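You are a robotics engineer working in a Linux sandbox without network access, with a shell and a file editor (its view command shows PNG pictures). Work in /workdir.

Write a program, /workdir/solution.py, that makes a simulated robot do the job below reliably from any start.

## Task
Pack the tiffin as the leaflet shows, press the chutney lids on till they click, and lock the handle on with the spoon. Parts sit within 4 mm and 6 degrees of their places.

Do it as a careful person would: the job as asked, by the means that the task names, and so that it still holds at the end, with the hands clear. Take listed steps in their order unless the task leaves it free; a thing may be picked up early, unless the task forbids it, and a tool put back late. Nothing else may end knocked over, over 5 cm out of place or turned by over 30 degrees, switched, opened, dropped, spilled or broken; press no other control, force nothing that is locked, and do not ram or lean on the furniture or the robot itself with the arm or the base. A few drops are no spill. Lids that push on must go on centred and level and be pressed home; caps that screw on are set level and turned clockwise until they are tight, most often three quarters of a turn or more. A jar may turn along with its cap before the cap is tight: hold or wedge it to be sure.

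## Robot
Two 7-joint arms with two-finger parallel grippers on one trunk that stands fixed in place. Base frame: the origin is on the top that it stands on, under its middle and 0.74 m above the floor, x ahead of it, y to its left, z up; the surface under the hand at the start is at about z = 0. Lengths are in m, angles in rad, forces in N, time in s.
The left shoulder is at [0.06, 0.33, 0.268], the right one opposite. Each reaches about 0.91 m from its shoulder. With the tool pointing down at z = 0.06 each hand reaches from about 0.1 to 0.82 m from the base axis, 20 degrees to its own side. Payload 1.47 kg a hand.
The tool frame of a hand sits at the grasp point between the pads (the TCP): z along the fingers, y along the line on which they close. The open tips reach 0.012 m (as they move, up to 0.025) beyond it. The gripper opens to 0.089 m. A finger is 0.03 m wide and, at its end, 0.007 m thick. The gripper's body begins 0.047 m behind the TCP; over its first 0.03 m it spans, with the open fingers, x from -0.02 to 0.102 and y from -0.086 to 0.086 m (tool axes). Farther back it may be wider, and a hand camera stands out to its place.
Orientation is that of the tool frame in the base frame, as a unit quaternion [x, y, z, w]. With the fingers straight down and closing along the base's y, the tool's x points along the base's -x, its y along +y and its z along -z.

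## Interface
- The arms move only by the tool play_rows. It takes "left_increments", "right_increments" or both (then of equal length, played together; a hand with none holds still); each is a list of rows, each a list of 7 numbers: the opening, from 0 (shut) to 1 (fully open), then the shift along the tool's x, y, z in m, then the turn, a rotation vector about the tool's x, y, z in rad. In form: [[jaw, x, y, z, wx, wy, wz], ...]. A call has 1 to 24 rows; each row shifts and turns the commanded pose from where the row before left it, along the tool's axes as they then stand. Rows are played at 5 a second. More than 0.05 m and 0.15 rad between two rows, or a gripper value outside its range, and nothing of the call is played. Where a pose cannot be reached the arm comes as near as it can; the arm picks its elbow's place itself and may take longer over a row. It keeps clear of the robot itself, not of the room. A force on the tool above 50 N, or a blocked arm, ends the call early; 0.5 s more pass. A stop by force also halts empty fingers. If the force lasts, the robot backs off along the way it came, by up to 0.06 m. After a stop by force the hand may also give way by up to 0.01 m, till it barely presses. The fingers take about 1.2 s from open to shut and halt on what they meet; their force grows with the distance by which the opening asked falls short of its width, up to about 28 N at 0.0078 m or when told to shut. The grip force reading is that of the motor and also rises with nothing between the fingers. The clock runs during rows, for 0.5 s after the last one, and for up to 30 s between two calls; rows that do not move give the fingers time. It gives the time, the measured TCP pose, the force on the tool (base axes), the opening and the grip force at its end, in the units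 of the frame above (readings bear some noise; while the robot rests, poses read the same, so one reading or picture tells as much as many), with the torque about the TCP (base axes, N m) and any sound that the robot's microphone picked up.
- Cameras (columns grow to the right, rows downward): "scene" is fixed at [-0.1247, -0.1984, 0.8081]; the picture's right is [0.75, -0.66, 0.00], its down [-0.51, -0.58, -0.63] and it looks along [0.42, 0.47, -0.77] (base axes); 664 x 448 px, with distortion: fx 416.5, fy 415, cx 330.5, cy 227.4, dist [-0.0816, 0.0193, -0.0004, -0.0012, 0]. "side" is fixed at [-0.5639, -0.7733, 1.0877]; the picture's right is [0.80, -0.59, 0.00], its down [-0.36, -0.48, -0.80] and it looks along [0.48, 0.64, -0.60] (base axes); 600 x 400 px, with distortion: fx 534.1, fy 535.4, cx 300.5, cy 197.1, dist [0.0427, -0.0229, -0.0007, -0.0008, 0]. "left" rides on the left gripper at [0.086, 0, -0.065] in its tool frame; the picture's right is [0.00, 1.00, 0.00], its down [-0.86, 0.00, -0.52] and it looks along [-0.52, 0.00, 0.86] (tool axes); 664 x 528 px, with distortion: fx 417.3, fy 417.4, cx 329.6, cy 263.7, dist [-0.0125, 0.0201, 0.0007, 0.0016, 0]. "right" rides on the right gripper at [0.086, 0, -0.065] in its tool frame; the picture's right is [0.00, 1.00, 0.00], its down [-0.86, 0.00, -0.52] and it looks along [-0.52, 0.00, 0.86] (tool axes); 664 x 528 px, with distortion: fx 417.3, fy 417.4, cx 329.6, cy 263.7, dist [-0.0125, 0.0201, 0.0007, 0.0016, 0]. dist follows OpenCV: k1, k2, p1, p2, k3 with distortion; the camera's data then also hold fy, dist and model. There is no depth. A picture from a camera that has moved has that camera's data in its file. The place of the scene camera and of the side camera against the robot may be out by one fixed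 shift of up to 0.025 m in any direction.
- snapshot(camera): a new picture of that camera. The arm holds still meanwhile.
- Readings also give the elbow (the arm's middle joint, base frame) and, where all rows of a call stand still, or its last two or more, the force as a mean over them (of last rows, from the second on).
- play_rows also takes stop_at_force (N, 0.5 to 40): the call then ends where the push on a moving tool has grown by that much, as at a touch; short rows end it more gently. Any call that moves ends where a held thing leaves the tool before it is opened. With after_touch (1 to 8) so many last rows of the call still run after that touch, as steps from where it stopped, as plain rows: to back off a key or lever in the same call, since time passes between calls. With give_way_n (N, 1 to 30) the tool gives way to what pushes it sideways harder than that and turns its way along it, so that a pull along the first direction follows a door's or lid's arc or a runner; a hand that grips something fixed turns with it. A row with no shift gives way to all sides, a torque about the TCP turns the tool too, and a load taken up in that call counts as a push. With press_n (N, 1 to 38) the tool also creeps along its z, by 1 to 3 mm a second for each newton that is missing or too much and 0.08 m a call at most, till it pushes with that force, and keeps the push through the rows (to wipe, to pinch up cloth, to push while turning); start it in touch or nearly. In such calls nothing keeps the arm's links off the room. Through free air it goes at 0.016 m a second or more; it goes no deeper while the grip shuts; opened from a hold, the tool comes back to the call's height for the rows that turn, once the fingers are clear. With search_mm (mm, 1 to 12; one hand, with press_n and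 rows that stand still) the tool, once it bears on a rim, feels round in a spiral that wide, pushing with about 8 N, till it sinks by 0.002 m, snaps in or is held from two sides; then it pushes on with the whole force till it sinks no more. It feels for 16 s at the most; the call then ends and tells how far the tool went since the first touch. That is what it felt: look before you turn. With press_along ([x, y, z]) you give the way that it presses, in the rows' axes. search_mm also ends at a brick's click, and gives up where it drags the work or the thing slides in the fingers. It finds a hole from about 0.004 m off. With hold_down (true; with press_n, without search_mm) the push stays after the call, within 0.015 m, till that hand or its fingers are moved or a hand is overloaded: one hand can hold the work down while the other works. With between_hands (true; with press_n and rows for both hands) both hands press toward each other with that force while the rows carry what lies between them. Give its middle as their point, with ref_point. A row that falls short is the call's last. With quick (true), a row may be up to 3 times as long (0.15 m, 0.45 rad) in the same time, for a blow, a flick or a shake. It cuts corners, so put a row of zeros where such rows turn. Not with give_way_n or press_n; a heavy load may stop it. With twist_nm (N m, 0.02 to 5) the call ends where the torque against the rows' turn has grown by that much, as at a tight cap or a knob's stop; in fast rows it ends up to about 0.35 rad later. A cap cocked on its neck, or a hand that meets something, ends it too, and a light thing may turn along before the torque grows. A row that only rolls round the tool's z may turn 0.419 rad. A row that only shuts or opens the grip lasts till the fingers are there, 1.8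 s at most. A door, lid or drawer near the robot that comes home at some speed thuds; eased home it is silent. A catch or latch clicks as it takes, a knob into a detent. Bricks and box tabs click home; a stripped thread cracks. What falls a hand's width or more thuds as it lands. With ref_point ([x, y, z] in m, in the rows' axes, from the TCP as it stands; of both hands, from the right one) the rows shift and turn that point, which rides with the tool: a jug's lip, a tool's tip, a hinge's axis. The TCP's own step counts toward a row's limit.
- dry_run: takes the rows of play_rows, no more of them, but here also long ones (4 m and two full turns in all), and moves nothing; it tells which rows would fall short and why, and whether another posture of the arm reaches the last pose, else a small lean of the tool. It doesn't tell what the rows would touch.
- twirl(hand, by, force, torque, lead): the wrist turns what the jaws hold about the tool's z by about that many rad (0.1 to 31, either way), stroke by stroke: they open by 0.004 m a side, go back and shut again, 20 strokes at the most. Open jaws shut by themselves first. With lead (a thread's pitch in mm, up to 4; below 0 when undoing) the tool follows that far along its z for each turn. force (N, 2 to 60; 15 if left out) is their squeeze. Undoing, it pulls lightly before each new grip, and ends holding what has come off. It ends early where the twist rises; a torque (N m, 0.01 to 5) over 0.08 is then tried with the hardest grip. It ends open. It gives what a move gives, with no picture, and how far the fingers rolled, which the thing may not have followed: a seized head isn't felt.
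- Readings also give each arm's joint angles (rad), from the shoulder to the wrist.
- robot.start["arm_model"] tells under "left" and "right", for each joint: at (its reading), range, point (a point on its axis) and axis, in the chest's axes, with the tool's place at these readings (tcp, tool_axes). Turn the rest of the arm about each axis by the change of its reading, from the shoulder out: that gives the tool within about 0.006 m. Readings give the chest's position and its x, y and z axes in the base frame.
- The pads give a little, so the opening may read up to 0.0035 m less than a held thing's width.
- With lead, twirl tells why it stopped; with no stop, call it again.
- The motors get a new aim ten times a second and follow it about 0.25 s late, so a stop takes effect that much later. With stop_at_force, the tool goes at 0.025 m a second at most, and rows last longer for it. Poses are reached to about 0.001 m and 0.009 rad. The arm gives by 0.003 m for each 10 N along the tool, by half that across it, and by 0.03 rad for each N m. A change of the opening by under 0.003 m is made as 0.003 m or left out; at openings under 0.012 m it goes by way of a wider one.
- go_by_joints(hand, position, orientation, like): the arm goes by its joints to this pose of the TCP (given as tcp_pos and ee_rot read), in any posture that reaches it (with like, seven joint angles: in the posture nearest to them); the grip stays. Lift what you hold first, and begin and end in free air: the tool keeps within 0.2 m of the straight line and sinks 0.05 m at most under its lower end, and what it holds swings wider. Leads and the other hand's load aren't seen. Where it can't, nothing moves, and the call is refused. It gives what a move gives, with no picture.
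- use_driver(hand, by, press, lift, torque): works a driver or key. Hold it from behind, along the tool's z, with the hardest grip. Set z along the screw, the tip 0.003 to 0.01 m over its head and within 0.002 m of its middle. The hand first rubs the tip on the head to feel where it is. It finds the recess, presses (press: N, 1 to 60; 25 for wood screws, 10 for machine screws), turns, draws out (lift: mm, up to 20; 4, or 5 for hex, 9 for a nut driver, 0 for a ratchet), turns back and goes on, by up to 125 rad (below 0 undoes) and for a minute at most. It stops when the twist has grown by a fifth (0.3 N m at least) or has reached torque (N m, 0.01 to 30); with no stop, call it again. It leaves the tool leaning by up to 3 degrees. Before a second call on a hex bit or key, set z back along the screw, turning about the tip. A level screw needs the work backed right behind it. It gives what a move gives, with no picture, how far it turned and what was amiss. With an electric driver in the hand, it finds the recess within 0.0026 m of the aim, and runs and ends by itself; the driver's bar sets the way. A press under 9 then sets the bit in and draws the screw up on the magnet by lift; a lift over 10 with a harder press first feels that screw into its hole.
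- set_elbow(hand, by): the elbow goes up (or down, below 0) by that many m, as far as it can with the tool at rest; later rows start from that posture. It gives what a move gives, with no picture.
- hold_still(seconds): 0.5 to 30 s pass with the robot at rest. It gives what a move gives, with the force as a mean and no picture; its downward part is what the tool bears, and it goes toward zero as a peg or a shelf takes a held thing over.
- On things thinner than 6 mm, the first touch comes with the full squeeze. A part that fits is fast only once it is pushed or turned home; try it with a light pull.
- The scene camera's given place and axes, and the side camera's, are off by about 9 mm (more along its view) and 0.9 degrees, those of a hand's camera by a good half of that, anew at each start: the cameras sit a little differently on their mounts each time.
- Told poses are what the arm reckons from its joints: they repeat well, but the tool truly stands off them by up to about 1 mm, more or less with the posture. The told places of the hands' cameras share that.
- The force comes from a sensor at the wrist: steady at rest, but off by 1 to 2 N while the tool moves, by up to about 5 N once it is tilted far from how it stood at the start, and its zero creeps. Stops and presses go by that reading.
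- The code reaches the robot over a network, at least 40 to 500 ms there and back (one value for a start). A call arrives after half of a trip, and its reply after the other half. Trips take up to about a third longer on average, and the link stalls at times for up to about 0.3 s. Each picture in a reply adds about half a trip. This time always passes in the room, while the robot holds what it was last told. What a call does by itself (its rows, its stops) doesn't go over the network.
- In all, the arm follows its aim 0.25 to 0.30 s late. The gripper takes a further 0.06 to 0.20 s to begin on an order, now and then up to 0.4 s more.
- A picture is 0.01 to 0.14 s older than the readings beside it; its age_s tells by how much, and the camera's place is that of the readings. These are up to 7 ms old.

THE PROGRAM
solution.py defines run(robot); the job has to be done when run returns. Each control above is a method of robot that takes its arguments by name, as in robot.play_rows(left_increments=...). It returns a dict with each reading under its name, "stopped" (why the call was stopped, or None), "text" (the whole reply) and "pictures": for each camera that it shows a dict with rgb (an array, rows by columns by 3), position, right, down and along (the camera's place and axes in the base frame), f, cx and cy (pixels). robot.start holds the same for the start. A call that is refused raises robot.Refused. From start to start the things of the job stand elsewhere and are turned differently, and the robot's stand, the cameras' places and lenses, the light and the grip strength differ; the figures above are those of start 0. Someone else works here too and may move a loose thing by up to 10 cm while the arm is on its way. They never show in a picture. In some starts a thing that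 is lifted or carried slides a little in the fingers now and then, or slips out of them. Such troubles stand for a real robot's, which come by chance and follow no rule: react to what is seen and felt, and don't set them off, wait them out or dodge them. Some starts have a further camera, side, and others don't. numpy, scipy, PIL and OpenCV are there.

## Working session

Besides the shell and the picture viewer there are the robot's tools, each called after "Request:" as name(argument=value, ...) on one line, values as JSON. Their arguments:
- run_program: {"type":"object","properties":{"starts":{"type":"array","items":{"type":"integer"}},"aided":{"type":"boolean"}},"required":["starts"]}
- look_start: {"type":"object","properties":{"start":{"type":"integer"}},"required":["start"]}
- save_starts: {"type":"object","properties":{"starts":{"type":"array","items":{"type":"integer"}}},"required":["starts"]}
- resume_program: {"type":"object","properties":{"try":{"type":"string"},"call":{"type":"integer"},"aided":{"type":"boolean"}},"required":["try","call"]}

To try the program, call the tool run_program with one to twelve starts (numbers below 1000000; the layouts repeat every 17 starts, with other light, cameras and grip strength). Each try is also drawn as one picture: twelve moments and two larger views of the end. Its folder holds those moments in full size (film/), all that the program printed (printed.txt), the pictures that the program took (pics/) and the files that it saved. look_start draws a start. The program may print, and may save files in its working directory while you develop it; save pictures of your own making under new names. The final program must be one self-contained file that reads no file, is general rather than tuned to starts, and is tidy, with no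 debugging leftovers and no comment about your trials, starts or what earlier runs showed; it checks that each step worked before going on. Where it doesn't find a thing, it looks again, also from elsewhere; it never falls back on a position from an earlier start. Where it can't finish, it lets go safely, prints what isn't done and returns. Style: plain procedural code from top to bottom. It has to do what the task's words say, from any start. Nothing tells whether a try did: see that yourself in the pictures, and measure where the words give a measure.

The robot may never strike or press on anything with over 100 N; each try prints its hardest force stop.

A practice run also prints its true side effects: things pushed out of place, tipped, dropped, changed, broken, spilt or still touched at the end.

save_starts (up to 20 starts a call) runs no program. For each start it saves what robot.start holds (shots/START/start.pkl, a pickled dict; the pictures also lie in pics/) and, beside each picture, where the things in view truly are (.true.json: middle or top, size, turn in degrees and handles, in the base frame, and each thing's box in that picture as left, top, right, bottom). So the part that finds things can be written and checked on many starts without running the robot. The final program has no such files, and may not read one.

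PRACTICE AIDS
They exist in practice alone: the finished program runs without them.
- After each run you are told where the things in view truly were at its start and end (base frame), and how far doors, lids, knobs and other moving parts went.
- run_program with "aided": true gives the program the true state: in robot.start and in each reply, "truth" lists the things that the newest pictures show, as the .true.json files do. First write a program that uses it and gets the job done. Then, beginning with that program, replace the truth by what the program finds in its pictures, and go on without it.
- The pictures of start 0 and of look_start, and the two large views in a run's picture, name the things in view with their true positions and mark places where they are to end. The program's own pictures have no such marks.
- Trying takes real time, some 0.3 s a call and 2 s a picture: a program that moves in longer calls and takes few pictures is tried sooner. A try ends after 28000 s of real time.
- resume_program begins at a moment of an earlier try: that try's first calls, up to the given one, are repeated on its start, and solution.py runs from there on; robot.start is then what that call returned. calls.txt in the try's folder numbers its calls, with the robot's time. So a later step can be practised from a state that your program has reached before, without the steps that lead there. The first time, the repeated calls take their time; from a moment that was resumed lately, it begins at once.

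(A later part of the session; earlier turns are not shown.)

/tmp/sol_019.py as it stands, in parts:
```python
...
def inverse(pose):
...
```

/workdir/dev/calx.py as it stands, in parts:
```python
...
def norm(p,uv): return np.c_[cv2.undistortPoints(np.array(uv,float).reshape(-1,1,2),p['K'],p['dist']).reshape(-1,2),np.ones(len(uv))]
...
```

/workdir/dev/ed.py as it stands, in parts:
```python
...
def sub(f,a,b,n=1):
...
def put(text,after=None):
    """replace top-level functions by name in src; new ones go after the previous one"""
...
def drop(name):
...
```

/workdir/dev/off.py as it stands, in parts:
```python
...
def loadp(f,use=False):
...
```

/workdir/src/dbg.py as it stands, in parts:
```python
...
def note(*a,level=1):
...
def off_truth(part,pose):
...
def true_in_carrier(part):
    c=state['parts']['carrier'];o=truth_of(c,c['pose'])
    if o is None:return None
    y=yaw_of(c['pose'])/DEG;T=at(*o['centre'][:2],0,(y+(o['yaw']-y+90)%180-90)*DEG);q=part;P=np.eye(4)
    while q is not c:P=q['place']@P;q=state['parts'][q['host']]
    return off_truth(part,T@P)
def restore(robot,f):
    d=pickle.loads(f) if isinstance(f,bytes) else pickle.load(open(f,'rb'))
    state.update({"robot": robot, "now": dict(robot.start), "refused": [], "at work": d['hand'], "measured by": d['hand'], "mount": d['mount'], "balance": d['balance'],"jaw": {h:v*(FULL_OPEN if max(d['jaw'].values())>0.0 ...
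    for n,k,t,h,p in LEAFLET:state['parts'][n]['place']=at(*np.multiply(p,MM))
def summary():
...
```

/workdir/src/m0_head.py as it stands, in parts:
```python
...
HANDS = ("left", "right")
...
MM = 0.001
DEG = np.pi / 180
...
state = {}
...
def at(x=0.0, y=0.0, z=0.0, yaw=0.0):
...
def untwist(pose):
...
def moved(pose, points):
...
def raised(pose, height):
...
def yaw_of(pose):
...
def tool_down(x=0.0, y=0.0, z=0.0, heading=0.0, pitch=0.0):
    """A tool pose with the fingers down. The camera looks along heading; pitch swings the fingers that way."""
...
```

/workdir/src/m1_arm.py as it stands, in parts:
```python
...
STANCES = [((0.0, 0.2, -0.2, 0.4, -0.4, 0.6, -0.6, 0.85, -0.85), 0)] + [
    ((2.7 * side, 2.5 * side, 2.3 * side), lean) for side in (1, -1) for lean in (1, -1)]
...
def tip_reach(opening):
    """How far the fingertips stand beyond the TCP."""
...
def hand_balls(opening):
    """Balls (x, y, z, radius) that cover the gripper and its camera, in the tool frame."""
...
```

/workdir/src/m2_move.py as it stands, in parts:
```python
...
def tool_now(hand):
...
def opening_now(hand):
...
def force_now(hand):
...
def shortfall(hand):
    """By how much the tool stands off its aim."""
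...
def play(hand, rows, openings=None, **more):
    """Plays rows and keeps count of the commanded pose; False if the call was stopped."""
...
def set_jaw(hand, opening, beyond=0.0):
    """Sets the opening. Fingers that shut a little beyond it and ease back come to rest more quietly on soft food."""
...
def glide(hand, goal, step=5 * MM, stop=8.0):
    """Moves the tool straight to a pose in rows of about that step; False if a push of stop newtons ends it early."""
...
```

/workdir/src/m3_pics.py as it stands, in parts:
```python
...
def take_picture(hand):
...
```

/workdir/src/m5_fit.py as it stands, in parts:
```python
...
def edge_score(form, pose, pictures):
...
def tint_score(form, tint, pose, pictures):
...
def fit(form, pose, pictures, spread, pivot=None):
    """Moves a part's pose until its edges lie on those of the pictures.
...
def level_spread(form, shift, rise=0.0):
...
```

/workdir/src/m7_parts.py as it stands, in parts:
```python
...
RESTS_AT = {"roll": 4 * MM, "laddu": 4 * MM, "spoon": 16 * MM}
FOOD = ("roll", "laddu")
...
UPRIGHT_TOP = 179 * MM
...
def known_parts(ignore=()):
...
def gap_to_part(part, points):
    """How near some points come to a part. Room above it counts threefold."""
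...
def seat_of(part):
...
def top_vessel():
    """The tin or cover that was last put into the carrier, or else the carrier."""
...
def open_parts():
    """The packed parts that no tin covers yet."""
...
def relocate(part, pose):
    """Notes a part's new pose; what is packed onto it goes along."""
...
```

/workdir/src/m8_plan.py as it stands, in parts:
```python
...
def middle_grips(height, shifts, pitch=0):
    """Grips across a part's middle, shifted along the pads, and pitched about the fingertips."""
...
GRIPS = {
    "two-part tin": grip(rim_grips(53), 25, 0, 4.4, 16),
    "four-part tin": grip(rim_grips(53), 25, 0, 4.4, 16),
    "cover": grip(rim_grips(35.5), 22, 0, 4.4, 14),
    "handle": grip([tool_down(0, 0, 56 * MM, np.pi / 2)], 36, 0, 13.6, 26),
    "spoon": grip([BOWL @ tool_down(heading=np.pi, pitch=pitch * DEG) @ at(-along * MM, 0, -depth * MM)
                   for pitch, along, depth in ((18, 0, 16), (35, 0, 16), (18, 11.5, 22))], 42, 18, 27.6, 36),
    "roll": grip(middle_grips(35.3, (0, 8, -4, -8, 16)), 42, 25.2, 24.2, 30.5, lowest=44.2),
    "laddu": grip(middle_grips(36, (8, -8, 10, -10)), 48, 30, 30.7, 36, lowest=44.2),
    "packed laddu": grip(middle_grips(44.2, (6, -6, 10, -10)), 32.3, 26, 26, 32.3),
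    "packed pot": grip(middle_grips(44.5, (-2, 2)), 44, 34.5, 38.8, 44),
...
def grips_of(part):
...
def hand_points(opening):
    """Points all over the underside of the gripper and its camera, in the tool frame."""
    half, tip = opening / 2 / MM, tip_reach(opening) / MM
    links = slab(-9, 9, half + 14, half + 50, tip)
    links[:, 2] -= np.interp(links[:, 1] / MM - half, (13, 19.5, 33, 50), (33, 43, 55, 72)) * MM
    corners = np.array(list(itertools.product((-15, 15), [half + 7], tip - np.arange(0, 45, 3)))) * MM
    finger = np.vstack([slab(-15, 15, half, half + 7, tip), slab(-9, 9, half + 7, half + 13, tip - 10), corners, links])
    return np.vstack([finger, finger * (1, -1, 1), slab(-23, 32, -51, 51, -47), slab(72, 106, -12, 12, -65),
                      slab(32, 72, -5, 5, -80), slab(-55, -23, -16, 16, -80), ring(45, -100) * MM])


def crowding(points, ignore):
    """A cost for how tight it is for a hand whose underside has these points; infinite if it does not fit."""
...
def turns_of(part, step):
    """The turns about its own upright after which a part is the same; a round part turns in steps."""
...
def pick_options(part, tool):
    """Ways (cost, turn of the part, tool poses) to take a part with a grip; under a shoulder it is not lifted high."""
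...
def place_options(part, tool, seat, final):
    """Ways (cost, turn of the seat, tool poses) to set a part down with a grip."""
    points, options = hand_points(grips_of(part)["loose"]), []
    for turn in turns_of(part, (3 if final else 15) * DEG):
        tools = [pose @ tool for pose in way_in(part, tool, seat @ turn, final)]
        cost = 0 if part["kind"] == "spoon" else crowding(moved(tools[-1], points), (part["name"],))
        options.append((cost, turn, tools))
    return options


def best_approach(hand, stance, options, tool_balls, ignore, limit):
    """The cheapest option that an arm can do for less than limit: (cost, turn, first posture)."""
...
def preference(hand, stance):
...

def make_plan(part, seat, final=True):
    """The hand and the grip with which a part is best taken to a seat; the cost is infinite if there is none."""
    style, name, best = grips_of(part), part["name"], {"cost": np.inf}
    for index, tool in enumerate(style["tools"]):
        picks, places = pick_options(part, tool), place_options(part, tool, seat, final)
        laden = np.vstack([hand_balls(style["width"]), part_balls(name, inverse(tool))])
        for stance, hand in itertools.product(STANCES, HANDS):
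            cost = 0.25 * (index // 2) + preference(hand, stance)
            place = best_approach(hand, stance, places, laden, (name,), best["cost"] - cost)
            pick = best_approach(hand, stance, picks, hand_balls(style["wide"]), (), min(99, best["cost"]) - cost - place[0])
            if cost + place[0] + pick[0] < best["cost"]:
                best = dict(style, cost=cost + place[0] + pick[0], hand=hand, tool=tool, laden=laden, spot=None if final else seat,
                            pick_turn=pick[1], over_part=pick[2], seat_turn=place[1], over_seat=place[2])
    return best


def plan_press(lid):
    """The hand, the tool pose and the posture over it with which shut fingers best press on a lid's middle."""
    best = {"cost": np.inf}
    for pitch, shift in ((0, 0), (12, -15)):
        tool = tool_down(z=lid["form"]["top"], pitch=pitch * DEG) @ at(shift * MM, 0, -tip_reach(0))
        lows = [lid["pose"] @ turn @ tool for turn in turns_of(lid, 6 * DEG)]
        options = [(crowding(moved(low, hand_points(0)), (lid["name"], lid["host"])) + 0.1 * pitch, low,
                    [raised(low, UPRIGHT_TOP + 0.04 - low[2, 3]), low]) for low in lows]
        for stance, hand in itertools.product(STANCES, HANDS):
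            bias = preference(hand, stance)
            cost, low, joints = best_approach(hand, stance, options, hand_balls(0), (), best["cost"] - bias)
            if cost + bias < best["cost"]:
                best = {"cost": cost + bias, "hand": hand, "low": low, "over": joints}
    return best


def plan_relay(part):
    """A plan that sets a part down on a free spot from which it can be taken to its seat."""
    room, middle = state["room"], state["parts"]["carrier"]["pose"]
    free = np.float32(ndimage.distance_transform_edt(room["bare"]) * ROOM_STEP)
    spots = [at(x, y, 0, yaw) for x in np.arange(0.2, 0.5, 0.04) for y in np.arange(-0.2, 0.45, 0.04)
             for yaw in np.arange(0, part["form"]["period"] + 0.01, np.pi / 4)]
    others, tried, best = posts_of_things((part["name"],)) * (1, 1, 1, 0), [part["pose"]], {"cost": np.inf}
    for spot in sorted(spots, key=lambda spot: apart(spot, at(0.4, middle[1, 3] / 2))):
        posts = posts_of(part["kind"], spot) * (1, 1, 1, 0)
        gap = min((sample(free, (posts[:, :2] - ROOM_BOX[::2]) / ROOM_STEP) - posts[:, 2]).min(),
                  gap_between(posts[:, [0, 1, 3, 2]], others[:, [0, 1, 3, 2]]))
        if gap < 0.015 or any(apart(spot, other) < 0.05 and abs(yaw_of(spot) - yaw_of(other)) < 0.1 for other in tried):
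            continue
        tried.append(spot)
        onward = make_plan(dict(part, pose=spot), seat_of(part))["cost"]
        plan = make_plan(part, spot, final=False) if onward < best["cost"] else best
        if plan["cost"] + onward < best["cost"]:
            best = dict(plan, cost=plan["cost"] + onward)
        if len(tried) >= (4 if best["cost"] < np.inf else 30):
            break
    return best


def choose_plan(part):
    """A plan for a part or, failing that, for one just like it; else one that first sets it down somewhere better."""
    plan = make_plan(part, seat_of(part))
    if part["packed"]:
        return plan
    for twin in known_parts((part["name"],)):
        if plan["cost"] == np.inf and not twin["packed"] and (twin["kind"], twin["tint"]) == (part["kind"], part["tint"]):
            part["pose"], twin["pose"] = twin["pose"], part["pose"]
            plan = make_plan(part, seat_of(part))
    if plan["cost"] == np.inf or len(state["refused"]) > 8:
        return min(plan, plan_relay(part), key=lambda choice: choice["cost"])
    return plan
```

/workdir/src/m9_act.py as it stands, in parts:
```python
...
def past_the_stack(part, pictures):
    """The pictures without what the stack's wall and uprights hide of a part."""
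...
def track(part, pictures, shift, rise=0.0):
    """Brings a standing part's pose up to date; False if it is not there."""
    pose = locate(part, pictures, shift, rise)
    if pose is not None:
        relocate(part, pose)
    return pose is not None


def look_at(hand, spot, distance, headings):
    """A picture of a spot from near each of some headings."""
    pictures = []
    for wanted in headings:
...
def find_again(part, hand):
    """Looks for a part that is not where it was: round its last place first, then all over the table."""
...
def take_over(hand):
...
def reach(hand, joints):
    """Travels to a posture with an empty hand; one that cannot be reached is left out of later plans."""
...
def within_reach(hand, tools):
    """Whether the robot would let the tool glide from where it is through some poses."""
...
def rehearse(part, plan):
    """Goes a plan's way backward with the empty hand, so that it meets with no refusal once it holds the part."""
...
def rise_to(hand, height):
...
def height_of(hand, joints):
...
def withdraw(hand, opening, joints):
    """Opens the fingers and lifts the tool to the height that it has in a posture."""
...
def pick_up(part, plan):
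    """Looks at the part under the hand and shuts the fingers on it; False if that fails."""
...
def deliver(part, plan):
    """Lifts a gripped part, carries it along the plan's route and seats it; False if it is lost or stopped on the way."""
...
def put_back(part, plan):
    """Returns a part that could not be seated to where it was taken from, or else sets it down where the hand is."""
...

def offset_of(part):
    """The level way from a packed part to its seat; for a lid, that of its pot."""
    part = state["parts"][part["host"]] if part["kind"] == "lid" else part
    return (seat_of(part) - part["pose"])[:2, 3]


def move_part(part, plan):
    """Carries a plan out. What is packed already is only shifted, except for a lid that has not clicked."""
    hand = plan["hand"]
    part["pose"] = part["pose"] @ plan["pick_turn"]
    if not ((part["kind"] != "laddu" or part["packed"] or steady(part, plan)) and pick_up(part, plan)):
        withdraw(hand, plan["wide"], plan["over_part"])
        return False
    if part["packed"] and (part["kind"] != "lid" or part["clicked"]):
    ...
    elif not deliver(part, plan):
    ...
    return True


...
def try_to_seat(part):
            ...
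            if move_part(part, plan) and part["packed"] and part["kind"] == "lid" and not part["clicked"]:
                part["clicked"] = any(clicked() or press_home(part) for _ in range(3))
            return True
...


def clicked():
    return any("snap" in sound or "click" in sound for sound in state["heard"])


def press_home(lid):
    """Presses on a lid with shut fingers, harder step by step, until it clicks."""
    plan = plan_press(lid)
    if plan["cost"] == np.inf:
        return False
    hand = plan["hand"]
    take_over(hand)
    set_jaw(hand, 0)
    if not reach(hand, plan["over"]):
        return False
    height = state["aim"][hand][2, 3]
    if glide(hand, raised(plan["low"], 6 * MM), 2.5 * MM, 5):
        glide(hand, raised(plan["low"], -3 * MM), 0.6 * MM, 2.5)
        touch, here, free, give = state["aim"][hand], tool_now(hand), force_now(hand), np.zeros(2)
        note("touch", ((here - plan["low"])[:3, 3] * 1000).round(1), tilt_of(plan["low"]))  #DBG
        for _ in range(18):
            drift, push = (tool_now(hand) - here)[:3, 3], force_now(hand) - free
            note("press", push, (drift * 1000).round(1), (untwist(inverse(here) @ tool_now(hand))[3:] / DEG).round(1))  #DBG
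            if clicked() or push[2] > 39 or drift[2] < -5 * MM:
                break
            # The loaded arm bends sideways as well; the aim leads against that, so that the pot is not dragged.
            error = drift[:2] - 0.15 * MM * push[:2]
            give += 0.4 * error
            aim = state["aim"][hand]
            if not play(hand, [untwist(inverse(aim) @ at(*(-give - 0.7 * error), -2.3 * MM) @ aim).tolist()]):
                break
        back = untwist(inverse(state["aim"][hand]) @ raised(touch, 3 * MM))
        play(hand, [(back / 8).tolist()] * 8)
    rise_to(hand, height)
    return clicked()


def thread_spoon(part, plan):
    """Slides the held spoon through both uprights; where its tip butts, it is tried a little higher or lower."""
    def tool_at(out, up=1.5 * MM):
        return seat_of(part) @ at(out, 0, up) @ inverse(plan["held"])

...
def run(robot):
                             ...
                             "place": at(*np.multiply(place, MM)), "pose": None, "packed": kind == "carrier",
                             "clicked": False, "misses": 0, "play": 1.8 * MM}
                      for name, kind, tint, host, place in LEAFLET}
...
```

```bash
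cd /workdir && cat > /tmp/e.py <<'E'
exec(open('dev/ed.py').read())
sub('m8','middle_grips(35.3, (0, 8, -4, -8, 16)), 42, 25.2, 24.2, 30.5, lowest=44.2)','middle_grips(29.5, (0, 8, -4, -8, 16)), 42, 25.2, 24.6, 30, lowest=32.5)')
sub('m8','half + 13, tip - 10)','half + 13, tip - 12)')
sub('m8','32.3, 26, 26, 32.3','32.3, 27.8, 27.3, 32.3')
put('''def landing_of(part):
    """Where a part is let go: on its seat, but a roll further out, which leaves room for a finger by the divider."""
    return seat_of(part) @ at(y=np.sign(part["place"][1, 3]) * 3.2 * MM * (part["kind"] == "roll"))


def offset_of(part):
    """The level way from a packed part to its seat, halfway corrected for its tin's play; for a lid, that of its pot."""
    part = state["parts"][part["host"]] if part["kind"] == "lid" else part
    host = state["parts"][part["host"]]
    return (seat_of(part) - part["pose"] + (seat_of(host) - host["pose"]) / 2)[:2, 3]
'''.split('\n\n\n')[0]+'\n',after='seat_of')
drop('offset_of')
put('''def offset_of(part):
    """The level way from a packed part to its seat, halfway corrected for its tin's play; for a lid, that of its pot."""
    part = state["parts"][part["host"]] if part["kind"] == "lid" else part
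    host = state["parts"][part["host"]]
    return (seat_of(part) - part["pose"] + (seat_of(host) - host["pose"]) / 2)[:2, 3]
''',after='landing_of')
drop('plan_press')
put('''def touches_of(part):
    """The opening and the tool poses (cost, pose) with which a lid is pressed on its middle, or a roll pushed from its side."""
    if part["kind"] == "roll":
        along, side = moved(inverse(seat_of(part)), part["pose"][:3, 3])[0], np.sign(part["place"][1, 3])
        return 24 * MM, [(0, seat_of(part) @ tool_down(along, side * 40.5 * MM, 34 * MM, heading)) for heading in (0, np.pi)]
    return 0, [(0.1 * pitch, part["pose"] @ turn @ tool_down(z=part["form"]["top"], pitch=pitch * DEG) @ at(shift, 0, -tip_reach(0)))
               for pitch, shift in ((0, 0), (12, -15 * MM)) for turn in turns_of(part, 6 * DEG)]


def plan_touch(part):
    """The hand, the tool pose and the posture over it with which a packed part is best touched."""
    (opening, touches), best = touches_of(part), {"cost": np.inf}
    points, ignore = hand_points(opening), (part["name"], part["host"])
    options = [(cost + crowding(moved(low, points), ignore), low, [raised(low, UPRIGHT_TOP + 0.04 - low[2, 3]), low])
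               for cost, low in touches]
    for stance, hand in itertools.product(STANCES, HANDS):
        bias = 2 * preference(hand, stance)
        cost, low, joints = best_approach(hand, stance, options, hand_balls(opening), (), best["cost"] - bias)
        if cost + bias < best["cost"]:
            best = {"cost": cost + bias, "hand": hand, "opening": opening, "low": low, "over_part": joints, "spot": None}
    return best
''',after='make_plan')
sub('m8','make_plan(dict(part, pose=spot), seat_of(part))','make_plan(dict(part, pose=spot), landing_of(part))')
put('''def choose_plan(part):
    """A plan for a part or, failing that, for one just like it; else one that first sets it down somewhere better."""
    if part["packed"] and part["kind"] in ("roll", "lid") and part["presses"] < 3:
        return plan_touch(part)
    plan = make_plan(part, landing_of(part))
    if part["packed"]:
        return plan
    for twin in known_parts((part["name"],)):
        if plan["cost"] == np.inf and not twin["packed"] and (twin["kind"], twin["tint"]) == (part["kind"], part["tint"]):
            part["pose"], twin["pose"] = twin["pose"], part["pose"]
            plan = make_plan(part, landing_of(part))
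    if plan["cost"] == np.inf or len(state["refused"]) > 8:
        return min(plan, plan_relay(part), key=lambda choice: choice["cost"])
    return plan


def locate(part, pictures, shift, rise=0.0, least=0.35):
    """A standing part's pose, or None if the pictures do not show it near its known place."""
    form, views = part["form"], past_the_stack(part, pictures)
    pose = fit(form, part["pose"], views, level_spread(form, shift, rise))
    score = edge_score(form, pose, views)
    if part["tint"] != "steel" or not part["packed"]:
        score *= min(1, 2.5 * tint_score(form, part["tint"], pose, views))
    note("track", part["name"], round(score, 2), "moved", (untwist(inverse(part["pose"]) @ pose) * 1000).round(1), "true", off_truth(part, pose), state["tag"])  #DBG
    return pose if score > least else None


def inspect_stack(hand):
    """Measures the carrier and what lies open in it from two sides, and searches for whatever is missing."""
    carrier = state["parts"]["carrier"]
    take_over(hand)
    for _ in range(3):
        state["tag"] = "inspect"  #DBG
        sides = yaw_of(carrier["pose"]) + np.array([90, -90]) * DEG
        sides = sorted(sides, key=lambda side: np.cos(side - yaw_of(tool_now(hand))))
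        pictures = look_at(hand, moved(carrier["pose"], (0, 0, 0.07)), 0.255, sides)
        for part in known_parts():
            if part["lost"]:
                seek_on_seats(part, pictures)
        top = top_vessel()
        if track(carrier, pictures, 1.5 * MM, 0.7 * MM) and (top is carrier or track(top, pictures, 1.5 * MM, 0.7 * MM)):
            break
        find_again(top, hand)
    else:
        return False
    state["measured by"] = hand
    lidded = [part["host"] for part in open_parts()]
    for part in open_parts():
        if part["name"] in lidded:
            continue
        shift, rise = (1.5 if part["tint"] == "steel" else 3) * MM, 0.7 * MM * (part["host"] != top["name"])
        if not (track(part, pictures, shift, rise) or track(part, pictures, 7 * MM)):
            part.update(packed=False, lost=True)
        elif part["kind"] == "lid":
            state["parts"][part["host"]]["pose"] = part["pose"] @ inverse(part["place"])
    return all(find_again(part, hand) for part in known_parts() if part["lost"])


def target_of(part, plan):
    return (landing_of(part) if plan["spot"] is None else plan["spot"]) @ plan["seat_turn"]


def steady(laddu, plan):
    """Lets a laddu go just over its plate, so that it rolls onto its steady side there and not in the tin."""
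    laddu["pose"] = raised(laddu["pose"], min(RESTS_AT["laddu"] - laddu["pose"][2, 3], 0))
    return all(pick_up(laddu, plan) and glide(plan["hand"], raised(state["aim"][plan["hand"]], 8 * MM)) for _ in range(2))


def move_part(part, plan):
    """Carries a plan out. What is packed already is only shifted, except for a lid that would not click."""
    hand = plan["hand"]
    part["pose"] = part["pose"] @ plan["pick_turn"]
    if not ((part["kind"] != "laddu" or part["packed"] or steady(part, plan)) and pick_up(part, plan)):
        withdraw(hand, plan["wide"], plan["over_part"])
        return
    if part["packed"] and part["kind"] != "lid":
        shift(part, hand)
    elif not deliver(part, plan):
        state["tag"] = "failed"; take_picture(plan["hand"]); note("FAILED", part["name"], off_truth(part, seat_of(part)), level=0)  #DBG
        put_back(part, plan)
        part["misses"] += 1
        return
    withdraw(hand, plan["loose"], plan["over_seat"])
    part.update(pose=target_of(part, dict(plan, seat_turn=at())), packed=plan["spot"] is None, presses=0)
    state["refused"] = state["refused"][-4:]


def is_seated(part):
    """Whether a part is packed and needs no setting right."""
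    if not (part["packed"] and part["home"]):
        return False
    if part["kind"] == "roll":
        return -np.sign(part["place"][1, 3]) * offset_of(part) @ seat_of(part)[:2, 1] < part["play"]
    movable = part["kind"] in ("pot", "lid", "laddu", "spoon") and part["name"] not in [other["host"] for other in open_parts()]
    return not movable or np.linalg.norm(offset_of(part)) < part["play"]


def try_to_seat(part):
    """Makes one attempt at getting a part to its place; False if there is no way left to try."""
    for _ in range(20):
        plan = choose_plan(part)
        note("plan", part["name"], round(plan["cost"], 1), plan.get("hand"), plan.get("over_part"), plan.get("over_seat"), plan.get("spot") is not None)  #DBG
        if plan["cost"] == np.inf:
            break
        if state["measured by"] != plan["hand"] and plan["spot"] is None:
            if not inspect_stack(plan["hand"]):
                break
        elif "low" in plan:
            if take_over(plan["hand"]) and touch(part, plan):
                return True
        elif take_over(plan["hand"]) and rehearse(part, plan):
            state["heard"] = []
            move_part(part, plan)
            return True
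    return False


def pack(part):
    """Takes a part to its place and sees to it that it, and all else that lies open in the carrier, sits right."""
    state["refused"] = []
    for _ in range(20):
        amiss = next((other for other in [part] + open_parts() if not is_seated(other)), None)
        if amiss is None:
            return True
        shifting = amiss["packed"] and (amiss["home"] or amiss["kind"] == "roll")
        amiss["play"] += 0.25 * MM * shifting
        if try_to_seat(amiss):
            if not inspect_stack(state["at work"]):
                break
        elif shifting:
            amiss.update(play=np.inf, home=True)
            note("no way", amiss["name"], level=-1)  #DBG
        else:
            break
        note(amiss["name"], state["at work"][0], "seen", (-seat_of(amiss)[:2, :2].T @ offset_of(amiss) * 1000).round(1), "true", true_in_carrier(amiss), level=0)  #DBG
    return False
''')
put('''def seek_on_seats(part, pictures):
    """Sees whether a lost part has fallen onto its seat; food may also have fallen onto the free seat of its like."""
    for twin in known_parts():
        if not twin["packed"] and (twin is part or twin["kind"] == part["kind"] in FOOD):
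            shift = (1.5 if part["tint"] == "steel" else 4.5) * MM
            pose = locate(dict(part, pose=seat_of(twin), packed=True), pictures, shift, least=0.53)
            if pose is not None:
                part["place"], twin["place"] = twin["place"], part["place"]
                part.update(pose=pose, packed=True, lost=False)
                return
''',after='look_at')
put('''def shift_over(part, hand):
    """Takes a gripped part the last few millimetres to its seat; a laddu is lifted for that, or it would roll."""
    start, lift = tool_now(hand), (2.2 if part["kind"] == "laddu" else 0.7) * MM
    goal = at(*offset_of(part), lift) @ start
    if part["kind"] == "laddu":
        glide(hand, raised(start, lift), 0.7 * MM, 2.5)
    if glide(hand, goal, 0.7 * MM, 2.5):
        glide(hand, at(*shortfall(hand)[:2] * 0.7, 0.5 * MM - lift) @ goal, 0.7 * MM, 2.5)
''',after='lower')
sub('m9','        shift(part, hand)','        shift_over(part, hand)')
drop('clicked');drop('press_home')
put('''def clicked():
    return any("snap" in sound or "click" in sound for sound in state["heard"])


def press_lid(lid, hand):
    """Presses on the lid that the shut fingers touch, harder step by step, until it clicks."""
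    aim, here, free, give = state["aim"][hand], tool_now(hand), force_now(hand), np.zeros(2)
    for _ in range(18):
        drift, push = (tool_now(hand) - here)[:3, 3], force_now(hand) - free
        note("press", push, (drift * 1000).round(1), (untwist(inverse(here) @ tool_now(hand))[3:] / DEG).round(1))  #DBG
        if clicked() or push[2] > 39 or drift[2] < -5 * MM:
            break
        # The loaded arm bends sideways as well; the aim leads against that, so that the pot is not dragged.
        error = drift[:2] - 0.15 * MM * push[:2]
        give += 0.4 * error
        if not urge(hand, (*(-give - 0.7 * error), -2.3 * MM)):
            break
    urge(hand, (raised(aim, 3 * MM) - state["aim"][hand])[:3, 3], 8)
    lid.update(home=clicked(), presses=0 if clicked() else lid["presses"] + 1)


def drag_pot(lid, hand):
    """Bears lightly on the lid that the shut fingers touch, and draws its pot along to its seat."""
    goal = tool_now(hand)[:2, 3] + offset_of(lid)
    urge(hand, (0, 0, -3 * MM), 2)
    for _ in range(4):
        urge(hand, (*0.7 * (goal - tool_now(hand)[:2, 3]), 0), 3)
        note("drag", ((goal - tool_now(hand)[:2, 3]) * 1000).round(1), force_now(hand))  #DBG
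    urge(hand, (*-shortfall(hand)[:2], 0), 2)


def push_roll(roll, hand):
    """Pushes a roll in to its seat with the back of the finger that stands between it and the tin's wall."""
    start, seat = state["aim"][hand], seat_of(roll)
    for _ in range(2):
        beside = moved(inverse(seat), tool_now(hand)[:3, 3])[1]
        way = np.sign(beside) * (21 * MM + opening_now(hand) / 2) - beside
        note("push", round(way * 1000, 1), force_now(hand))  #DBG
        if way * beside > 0 or not glide(hand, at(*way * seat[:3, 1]) @ state["aim"][hand], 0.7 * MM, 2):
            break
    glide(hand, start, 2 * MM)
    roll["home"] = True


def touch(part, plan):
    """Carries out a plan to press or push a packed part; False if the hand does not get there."""
    hand, low = plan["hand"], plan["low"]
    set_jaw(hand, plan["opening"])
    if not (reach(hand, plan["over_part"]) and within_reach(hand, [low])):
        return False
    if glide(hand, raised(low, 0.016), 3 * MM, 4):
        if part["kind"] == "roll":
            if glide(hand, at(*shortfall(hand)) @ low, 1.5 * MM, 2.5):
                push_roll(part, hand)
        elif not glide(hand, at(*shortfall(hand)) @ raised(low, -4 * MM), 0.7 * MM, 2.5):
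            (drag_pot if part["home"] else press_lid)(part, hand)
    rise_to(hand, height_of(hand, plan["over_part"]))
    return True
''',after='move_part')
put('''def urge(hand, way, count=1):
    """Moves the aim a short way in so many rows, whatever the tool bears against; False if that is stopped."""
    return play(hand, [[*state["aim"][hand][:3, :3].T @ way / count, 0.0, 0.0, 0.0]] * count)
''',after='set_jaw')
sub('m9','''                relocate(part, pose)
                return True
    return False


# ---''','''                relocate(part, pose)
                part["lost"] = False
                return True
    return False


# ---''')
sub('m9','"clicked": False, "misses": 0,','"home": kind not in ("roll", "lid"), "lost": False, "presses": 0, "misses": 0,')
sub('dbg',"dict({'clicked':False,'misses':0,'play':0.0018},","dict({'home':q.get('clicked') or q['kind'] not in ('roll','lid') or (q['kind']=='roll' and q['packed']),'lost':False,'presses':0,'misses':0,'play':0.0018},")
sub('dbg',"    y=yaw_of(c['pose'])/DEG;","    if part['name']=='red lid' and part['packed']:part=state['parts']['red pot']\n    y=yaw_of(c['pose'])/DEG;")
E
python3 /tmp/e.py; grep -n "def shortfall" -A3 src/m2_move.py; grep "picture.*inspect\|! " runs/042_start42/log.txt | sed 's/  */ /g' | awk '/picture/{p=$3;next}{print p,$0}' | cut -c1-60 | head -20; ls dev/x*.py | tail -3; cat > dev/x.py <<'E'
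def run(robot):
    restore(robot,SAVED)
    inspect_stack(state['at work'])
    for n in ('first roll','second roll'):print(n,pack(state['parts'][n]))
    summary()
E
```

```text
32:def shortfall(hand):
33-    """By how much the tool stands off its aim."""
34-    return (state["aim"][hand] - tool_now(hand))[:3, 3]
35-
 [138.6] ! route right 0 None
 [138.6] ! route right 1 None
36 [337.5] ! lower tin r seen [ 0.7 -0.8 -0.2] true [1. 0. 0
42 [427.0] ! first roll r seen [ 0.9 -0.3 -0. ] true [ 1.4 -
48 [510.2] ! second roll r seen [ 0.4 1.2 -0. ] true [ 0.7 -
50 [569.5] ! search middle tin 0 0.89 [0.2292 0.4707 0.0002]
56 [581.1] ! middle tin l seen [-60.4 365.3 -47.5] true [ 1.
62 [704.3] ! middle tin l seen [-1.2 0.3 0.4] true [-1. -0. 
68 [792.6] ! red pot l seen [1.5 0.6 0. ] true [0.5 0.5 0. ]
74 [869.9] ! green pot l seen [-0.8 -0.3 0. ] true [-2.5 -0.
82 [1021.2] ! red lid r seen [-0. -0. 0.] true None
88 [1136.9] ! green lid r seen [0. 0. 0.] true [-2.5 -0.5 -0
91 [1180.6] ! red lid r seen [0. 0. 0.] true None
98 [1295.6] ! upper tin l seen [-1.2 0.4 0.2] true [-1. -0. 
106 [1402.9] ! first laddu l seen [-1.8 -0. 0. ] true [-3.4 
109 [1441.5] ! first laddu l seen [-0.6 -0.9 0. ] true [-2.4
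117 [1554.7] ! second laddu l seen [-2. -1.5 0. ] true [-2.6
120 [1593.0] ! second laddu l seen [-2.2 0.3 0. ] true [-2.6
123 [1628.8] ! second laddu l seen [-2.2 2.2 -0. ] true [-2.
126 [1665.3] ! second laddu l seen [-2.3 1. -0. ] true [-3.6
dev/x_safe.py
dev/x_self.py
dev/x_wrap.py
```

```bash
cd /workdir && python3 dev/build.py runs/042_start42/p036.pkl dev/x.py
```

```text
resume at call 150 inspect
1906 lines
```

Request:
resume_program(try="042_start42", call=150, aided=true)

```text
start 42: the program ran to its end; ended at 348 s after 6 calls; force stops 0; side effects: none; picture: runs/043_start42/film.png
truly, at the start (base frame, m): tiffin carrier middle [0.279, 0.103, 0.09], turned 179.0 degrees; two-part tiffin tin middle [0.216, 0.269, 0.025], turned 24.0 degrees; two-part tiffin tin middle [0.318, 0.476, 0.025], turned 31.0 degrees; four-part tiffin tin middle [0.511, 0.455, 0.025], turned 4.0 degrees; shallow tiffin cover middle [0.434, 0.219, 0.009], turned -95.0 degrees; carrying handle middle [0.447, 0.069, 0.025], turned 2.0 degrees; locking spoon middle [0.432, -0.176, 0.019], turned -75.0 degrees; cheela roll middle [0.299, -0.033, 0.015], turned -2.0 degrees; cheela roll middle [0.299, -0.093, 0.015], turned 3.0 degrees; laddu middle [0.268, -0.152, 0.019], turned 90.0 degrees; laddu middle [0.268, -0.214, 0.019], turned 160.0 degrees; laddu middle [0.33, -0.152, 0.019], turned -130.0 degrees; laddu middle [0.33, -0.214, 0.019], turned -60.0 degrees; mint chutney pot middle [0.463, -0.018, 0.014], turned 101.0 degrees; tomato chutney pot middle [0.114, -0.112, 0.014], turned 87.0 degrees; chutney pot lid middle [0.555, -0.243, 0.005], turned -139.0 degrees
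truly, at the end (base frame, m): tiffin carrier middle [0.279, 0.103, 0.09], turned 178.0 degrees; two-part tiffin tin middle [0.28, 0.103, 0.029], turned -2.0 degrees; two-part tiffin tin middle [0.318, 0.476, 0.025], turned 31.0 degrees; four-part tiffin tin middle [0.511, 0.455, 0.025], turned 4.0 degrees; shallow tiffin cover middle [0.434, 0.219, 0.009], turned -95.0 degrees; carrying handle middle [0.447, 0.069, 0.025], turned 2.0 degrees; locking spoon middle [0.432, -0.176, 0.019], turned -75.0 degrees; cheela roll middle [0.299, -0.033, 0.015], turned -2.0 degrees; cheela roll middle [0.299, -0.093, 0.015], turned 3.0 degrees; laddu middle [0.268, -0.152, 0.019], turned 90.0 degrees; laddu middle [0.268, -0.214, 0.019], turned 160.0 degrees; laddu middle [0.33, -0.152, 0.019], turned -130.0 degrees; laddu middle [0.33, -0.214, 0.019], turned -60.0 degrees; mint chutney pot middle [0.463, -0.018, 0.014], turned 101.0 degrees; tomato chutney pot middle [0.114, -0.112, 0.014], turned 87.0 degrees; chutney pot lid middle [0.555, -0.243, 0.005], turned -139.0 degrees
first roll False
second roll False
{' plan ': 2}
```

```bash
cd /workdir && cat > /tmp/d.py <<'E'
exec(open('dev/lay.py').read())
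p=loadp('runs/042_start42/p036.pkl',True);state['parked']=p['d']['parked'];state['refused']=[];state['at work']='left';state['chance']=np.random.default_rng(0)
q=state['parts']['first roll'];tool=GRIPS['roll']['tools'][0]
for c,t,tools in place_options(q,tool,landing_of(q),True):
    P=moved(tools[-1],hand_points(0.030))
    for n in ('lower tin','carrier'):
        o=state['parts'][n];g=np.array([gap_to_part(o,x[None]) for x in P]);print(c,n,g.min(),moved(inverse(o['pose']),P[g.argmin()]))
print([o[0] for o in pick_options(q,tool)])
E
python3 /tmp/d.py
```

```text
inf lower tin -0.000800000000029096 [0.015  0.0002 0.0138]
inf carrier 0.00649999999992701 [0.055  0.0062 0.1225]
inf lower tin -0.000800000000029096 [-0.015   0.0002  0.0138]
inf carrier 0.006500000000072949 [-0.055   0.0149  0.1225]
[np.float64(1.6179303766379505), np.float64(1.1179303766379505), np.float64(1.6179303766379505), np.float64(1.1179303766379505)]
```

```bash
cd /workdir && cat > /tmp/e.py <<'E'
exec(open('dev/ed.py').read())
sub('m8','hand_points(grips_of(part)["loose"]), []','hand_points(grips_of(part)["width" if part["kind"] == "roll" else "loose"]), []')
E
python3 /tmp/e.py; python3 dev/build.py runs/042_start42/p036.pkl dev/x.py
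```

```text
resume at call 150 inspect
1906 lines
```

Request:
resume_program(try="042_start42", call=150, aided=true)

```text
start 42: the program ran to its end; ended at 3341 s after 1582 calls; force stops 0; side effects: none; picture: runs/044_start42/film.png
truly, at the start (base frame, m): tiffin carrier middle [0.279, 0.103, 0.09], turned 179.0 degrees; two-part tiffin tin middle [0.216, 0.269, 0.025], turned 24.0 degrees; two-part tiffin tin middle [0.318, 0.476, 0.025], turned 31.0 degrees; four-part tiffin tin middle [0.511, 0.455, 0.025], turned 4.0 degrees; shallow tiffin cover middle [0.434, 0.219, 0.009], turned -95.0 degrees; carrying handle middle [0.447, 0.069, 0.025], turned 2.0 degrees; locking spoon middle [0.432, -0.176, 0.019], turned -75.0 degrees; cheela roll middle [0.299, -0.033, 0.015], turned -2.0 degrees; cheela roll middle [0.299, -0.093, 0.015], turned 3.0 degrees; laddu middle [0.268, -0.152, 0.019], turned 90.0 degrees; laddu middle [0.268, -0.214, 0.019], turned 160.0 degrees; laddu middle [0.33, -0.152, 0.019], turned -130.0 degrees; laddu middle [0.33, -0.214, 0.019], turned -60.0 degrees; mint chutney pot middle [0.463, -0.018, 0.014], turned 101.0 degrees; tomato chutney pot middle [0.114, -0.112, 0.014], turned 87.0 degrees; chutney pot lid middle [0.555, -0.243, 0.005], turned -139.0 degrees
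truly, at the end (base frame, m): tiffin carrier middle [0.28, 0.096, 0.09], turned 177.0 degrees; two-part tiffin tin middle [0.281, 0.098, 0.029], turned -3.0 degrees; two-part tiffin tin middle [0.318, 0.476, 0.025], turned 31.0 degrees; four-part tiffin tin middle [0.511, 0.455, 0.025], turned 4.0 degrees; shallow tiffin cover middle [0.434, 0.219, 0.009], turned -95.0 degrees; carrying handle middle [0.447, 0.069, 0.025], turned 2.0 degrees; locking spoon middle [0.432, -0.176, 0.019], turned -75.0 degrees; cheela roll middle [0.28, 0.083, 0.021], turned -3.0 degrees; cheela roll middle [0.283, 0.113, 0.021], turned 177.0 degrees; laddu middle [0.268, -0.152, 0.019], turned 90.0 degrees; laddu middle [0.268, -0.214, 0.019], turned 160.0 degrees; laddu middle [0.33, -0.152, 0.019], turned -130.0 degrees; laddu middle [0.335, -0.206, 0.018], turned -56.0 degrees; mint chutney pot middle [0.463, -0.018, 0.014], turned 101.0 degrees; tomato chutney pot middle [0.114, -0.112, 0.014], turned 87.0 degrees; chutney pot lid middle [0.555, -0.243, 0.005], turned -139.0 degrees
first roll True
second roll True
{'FAILED': 6, 'search': 31, 'SHOVED': 4, 'lowered': 315, ' plan ': 12}
1roll r [ 24.7 -153.2 -6. ]; 1roll r [ 24.7 -152.2 -6. ] y-0.0; 1roll r [ 26.9 -150.8 -6. ] y1.0; 1roll r [ 26.8 -148.8 -6. ] y1.0; 1roll r [1.9 2.1 0. ]; 1roll r [ 1.3 -4.9 0. ]; 2roll r [ 2.2 34.1 0. ]; 2roll r [ 1.2 35.1 0. ] y1.0; 2roll r [ 0.2 -4. 0. ] y1.0; 2roll r [ 0.2 -4. 0. ] y1.0; 2roll r [ 1.1 -2. 0. ] y1.0; 2roll r [0.7 6. 0. ] y-0.0
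```

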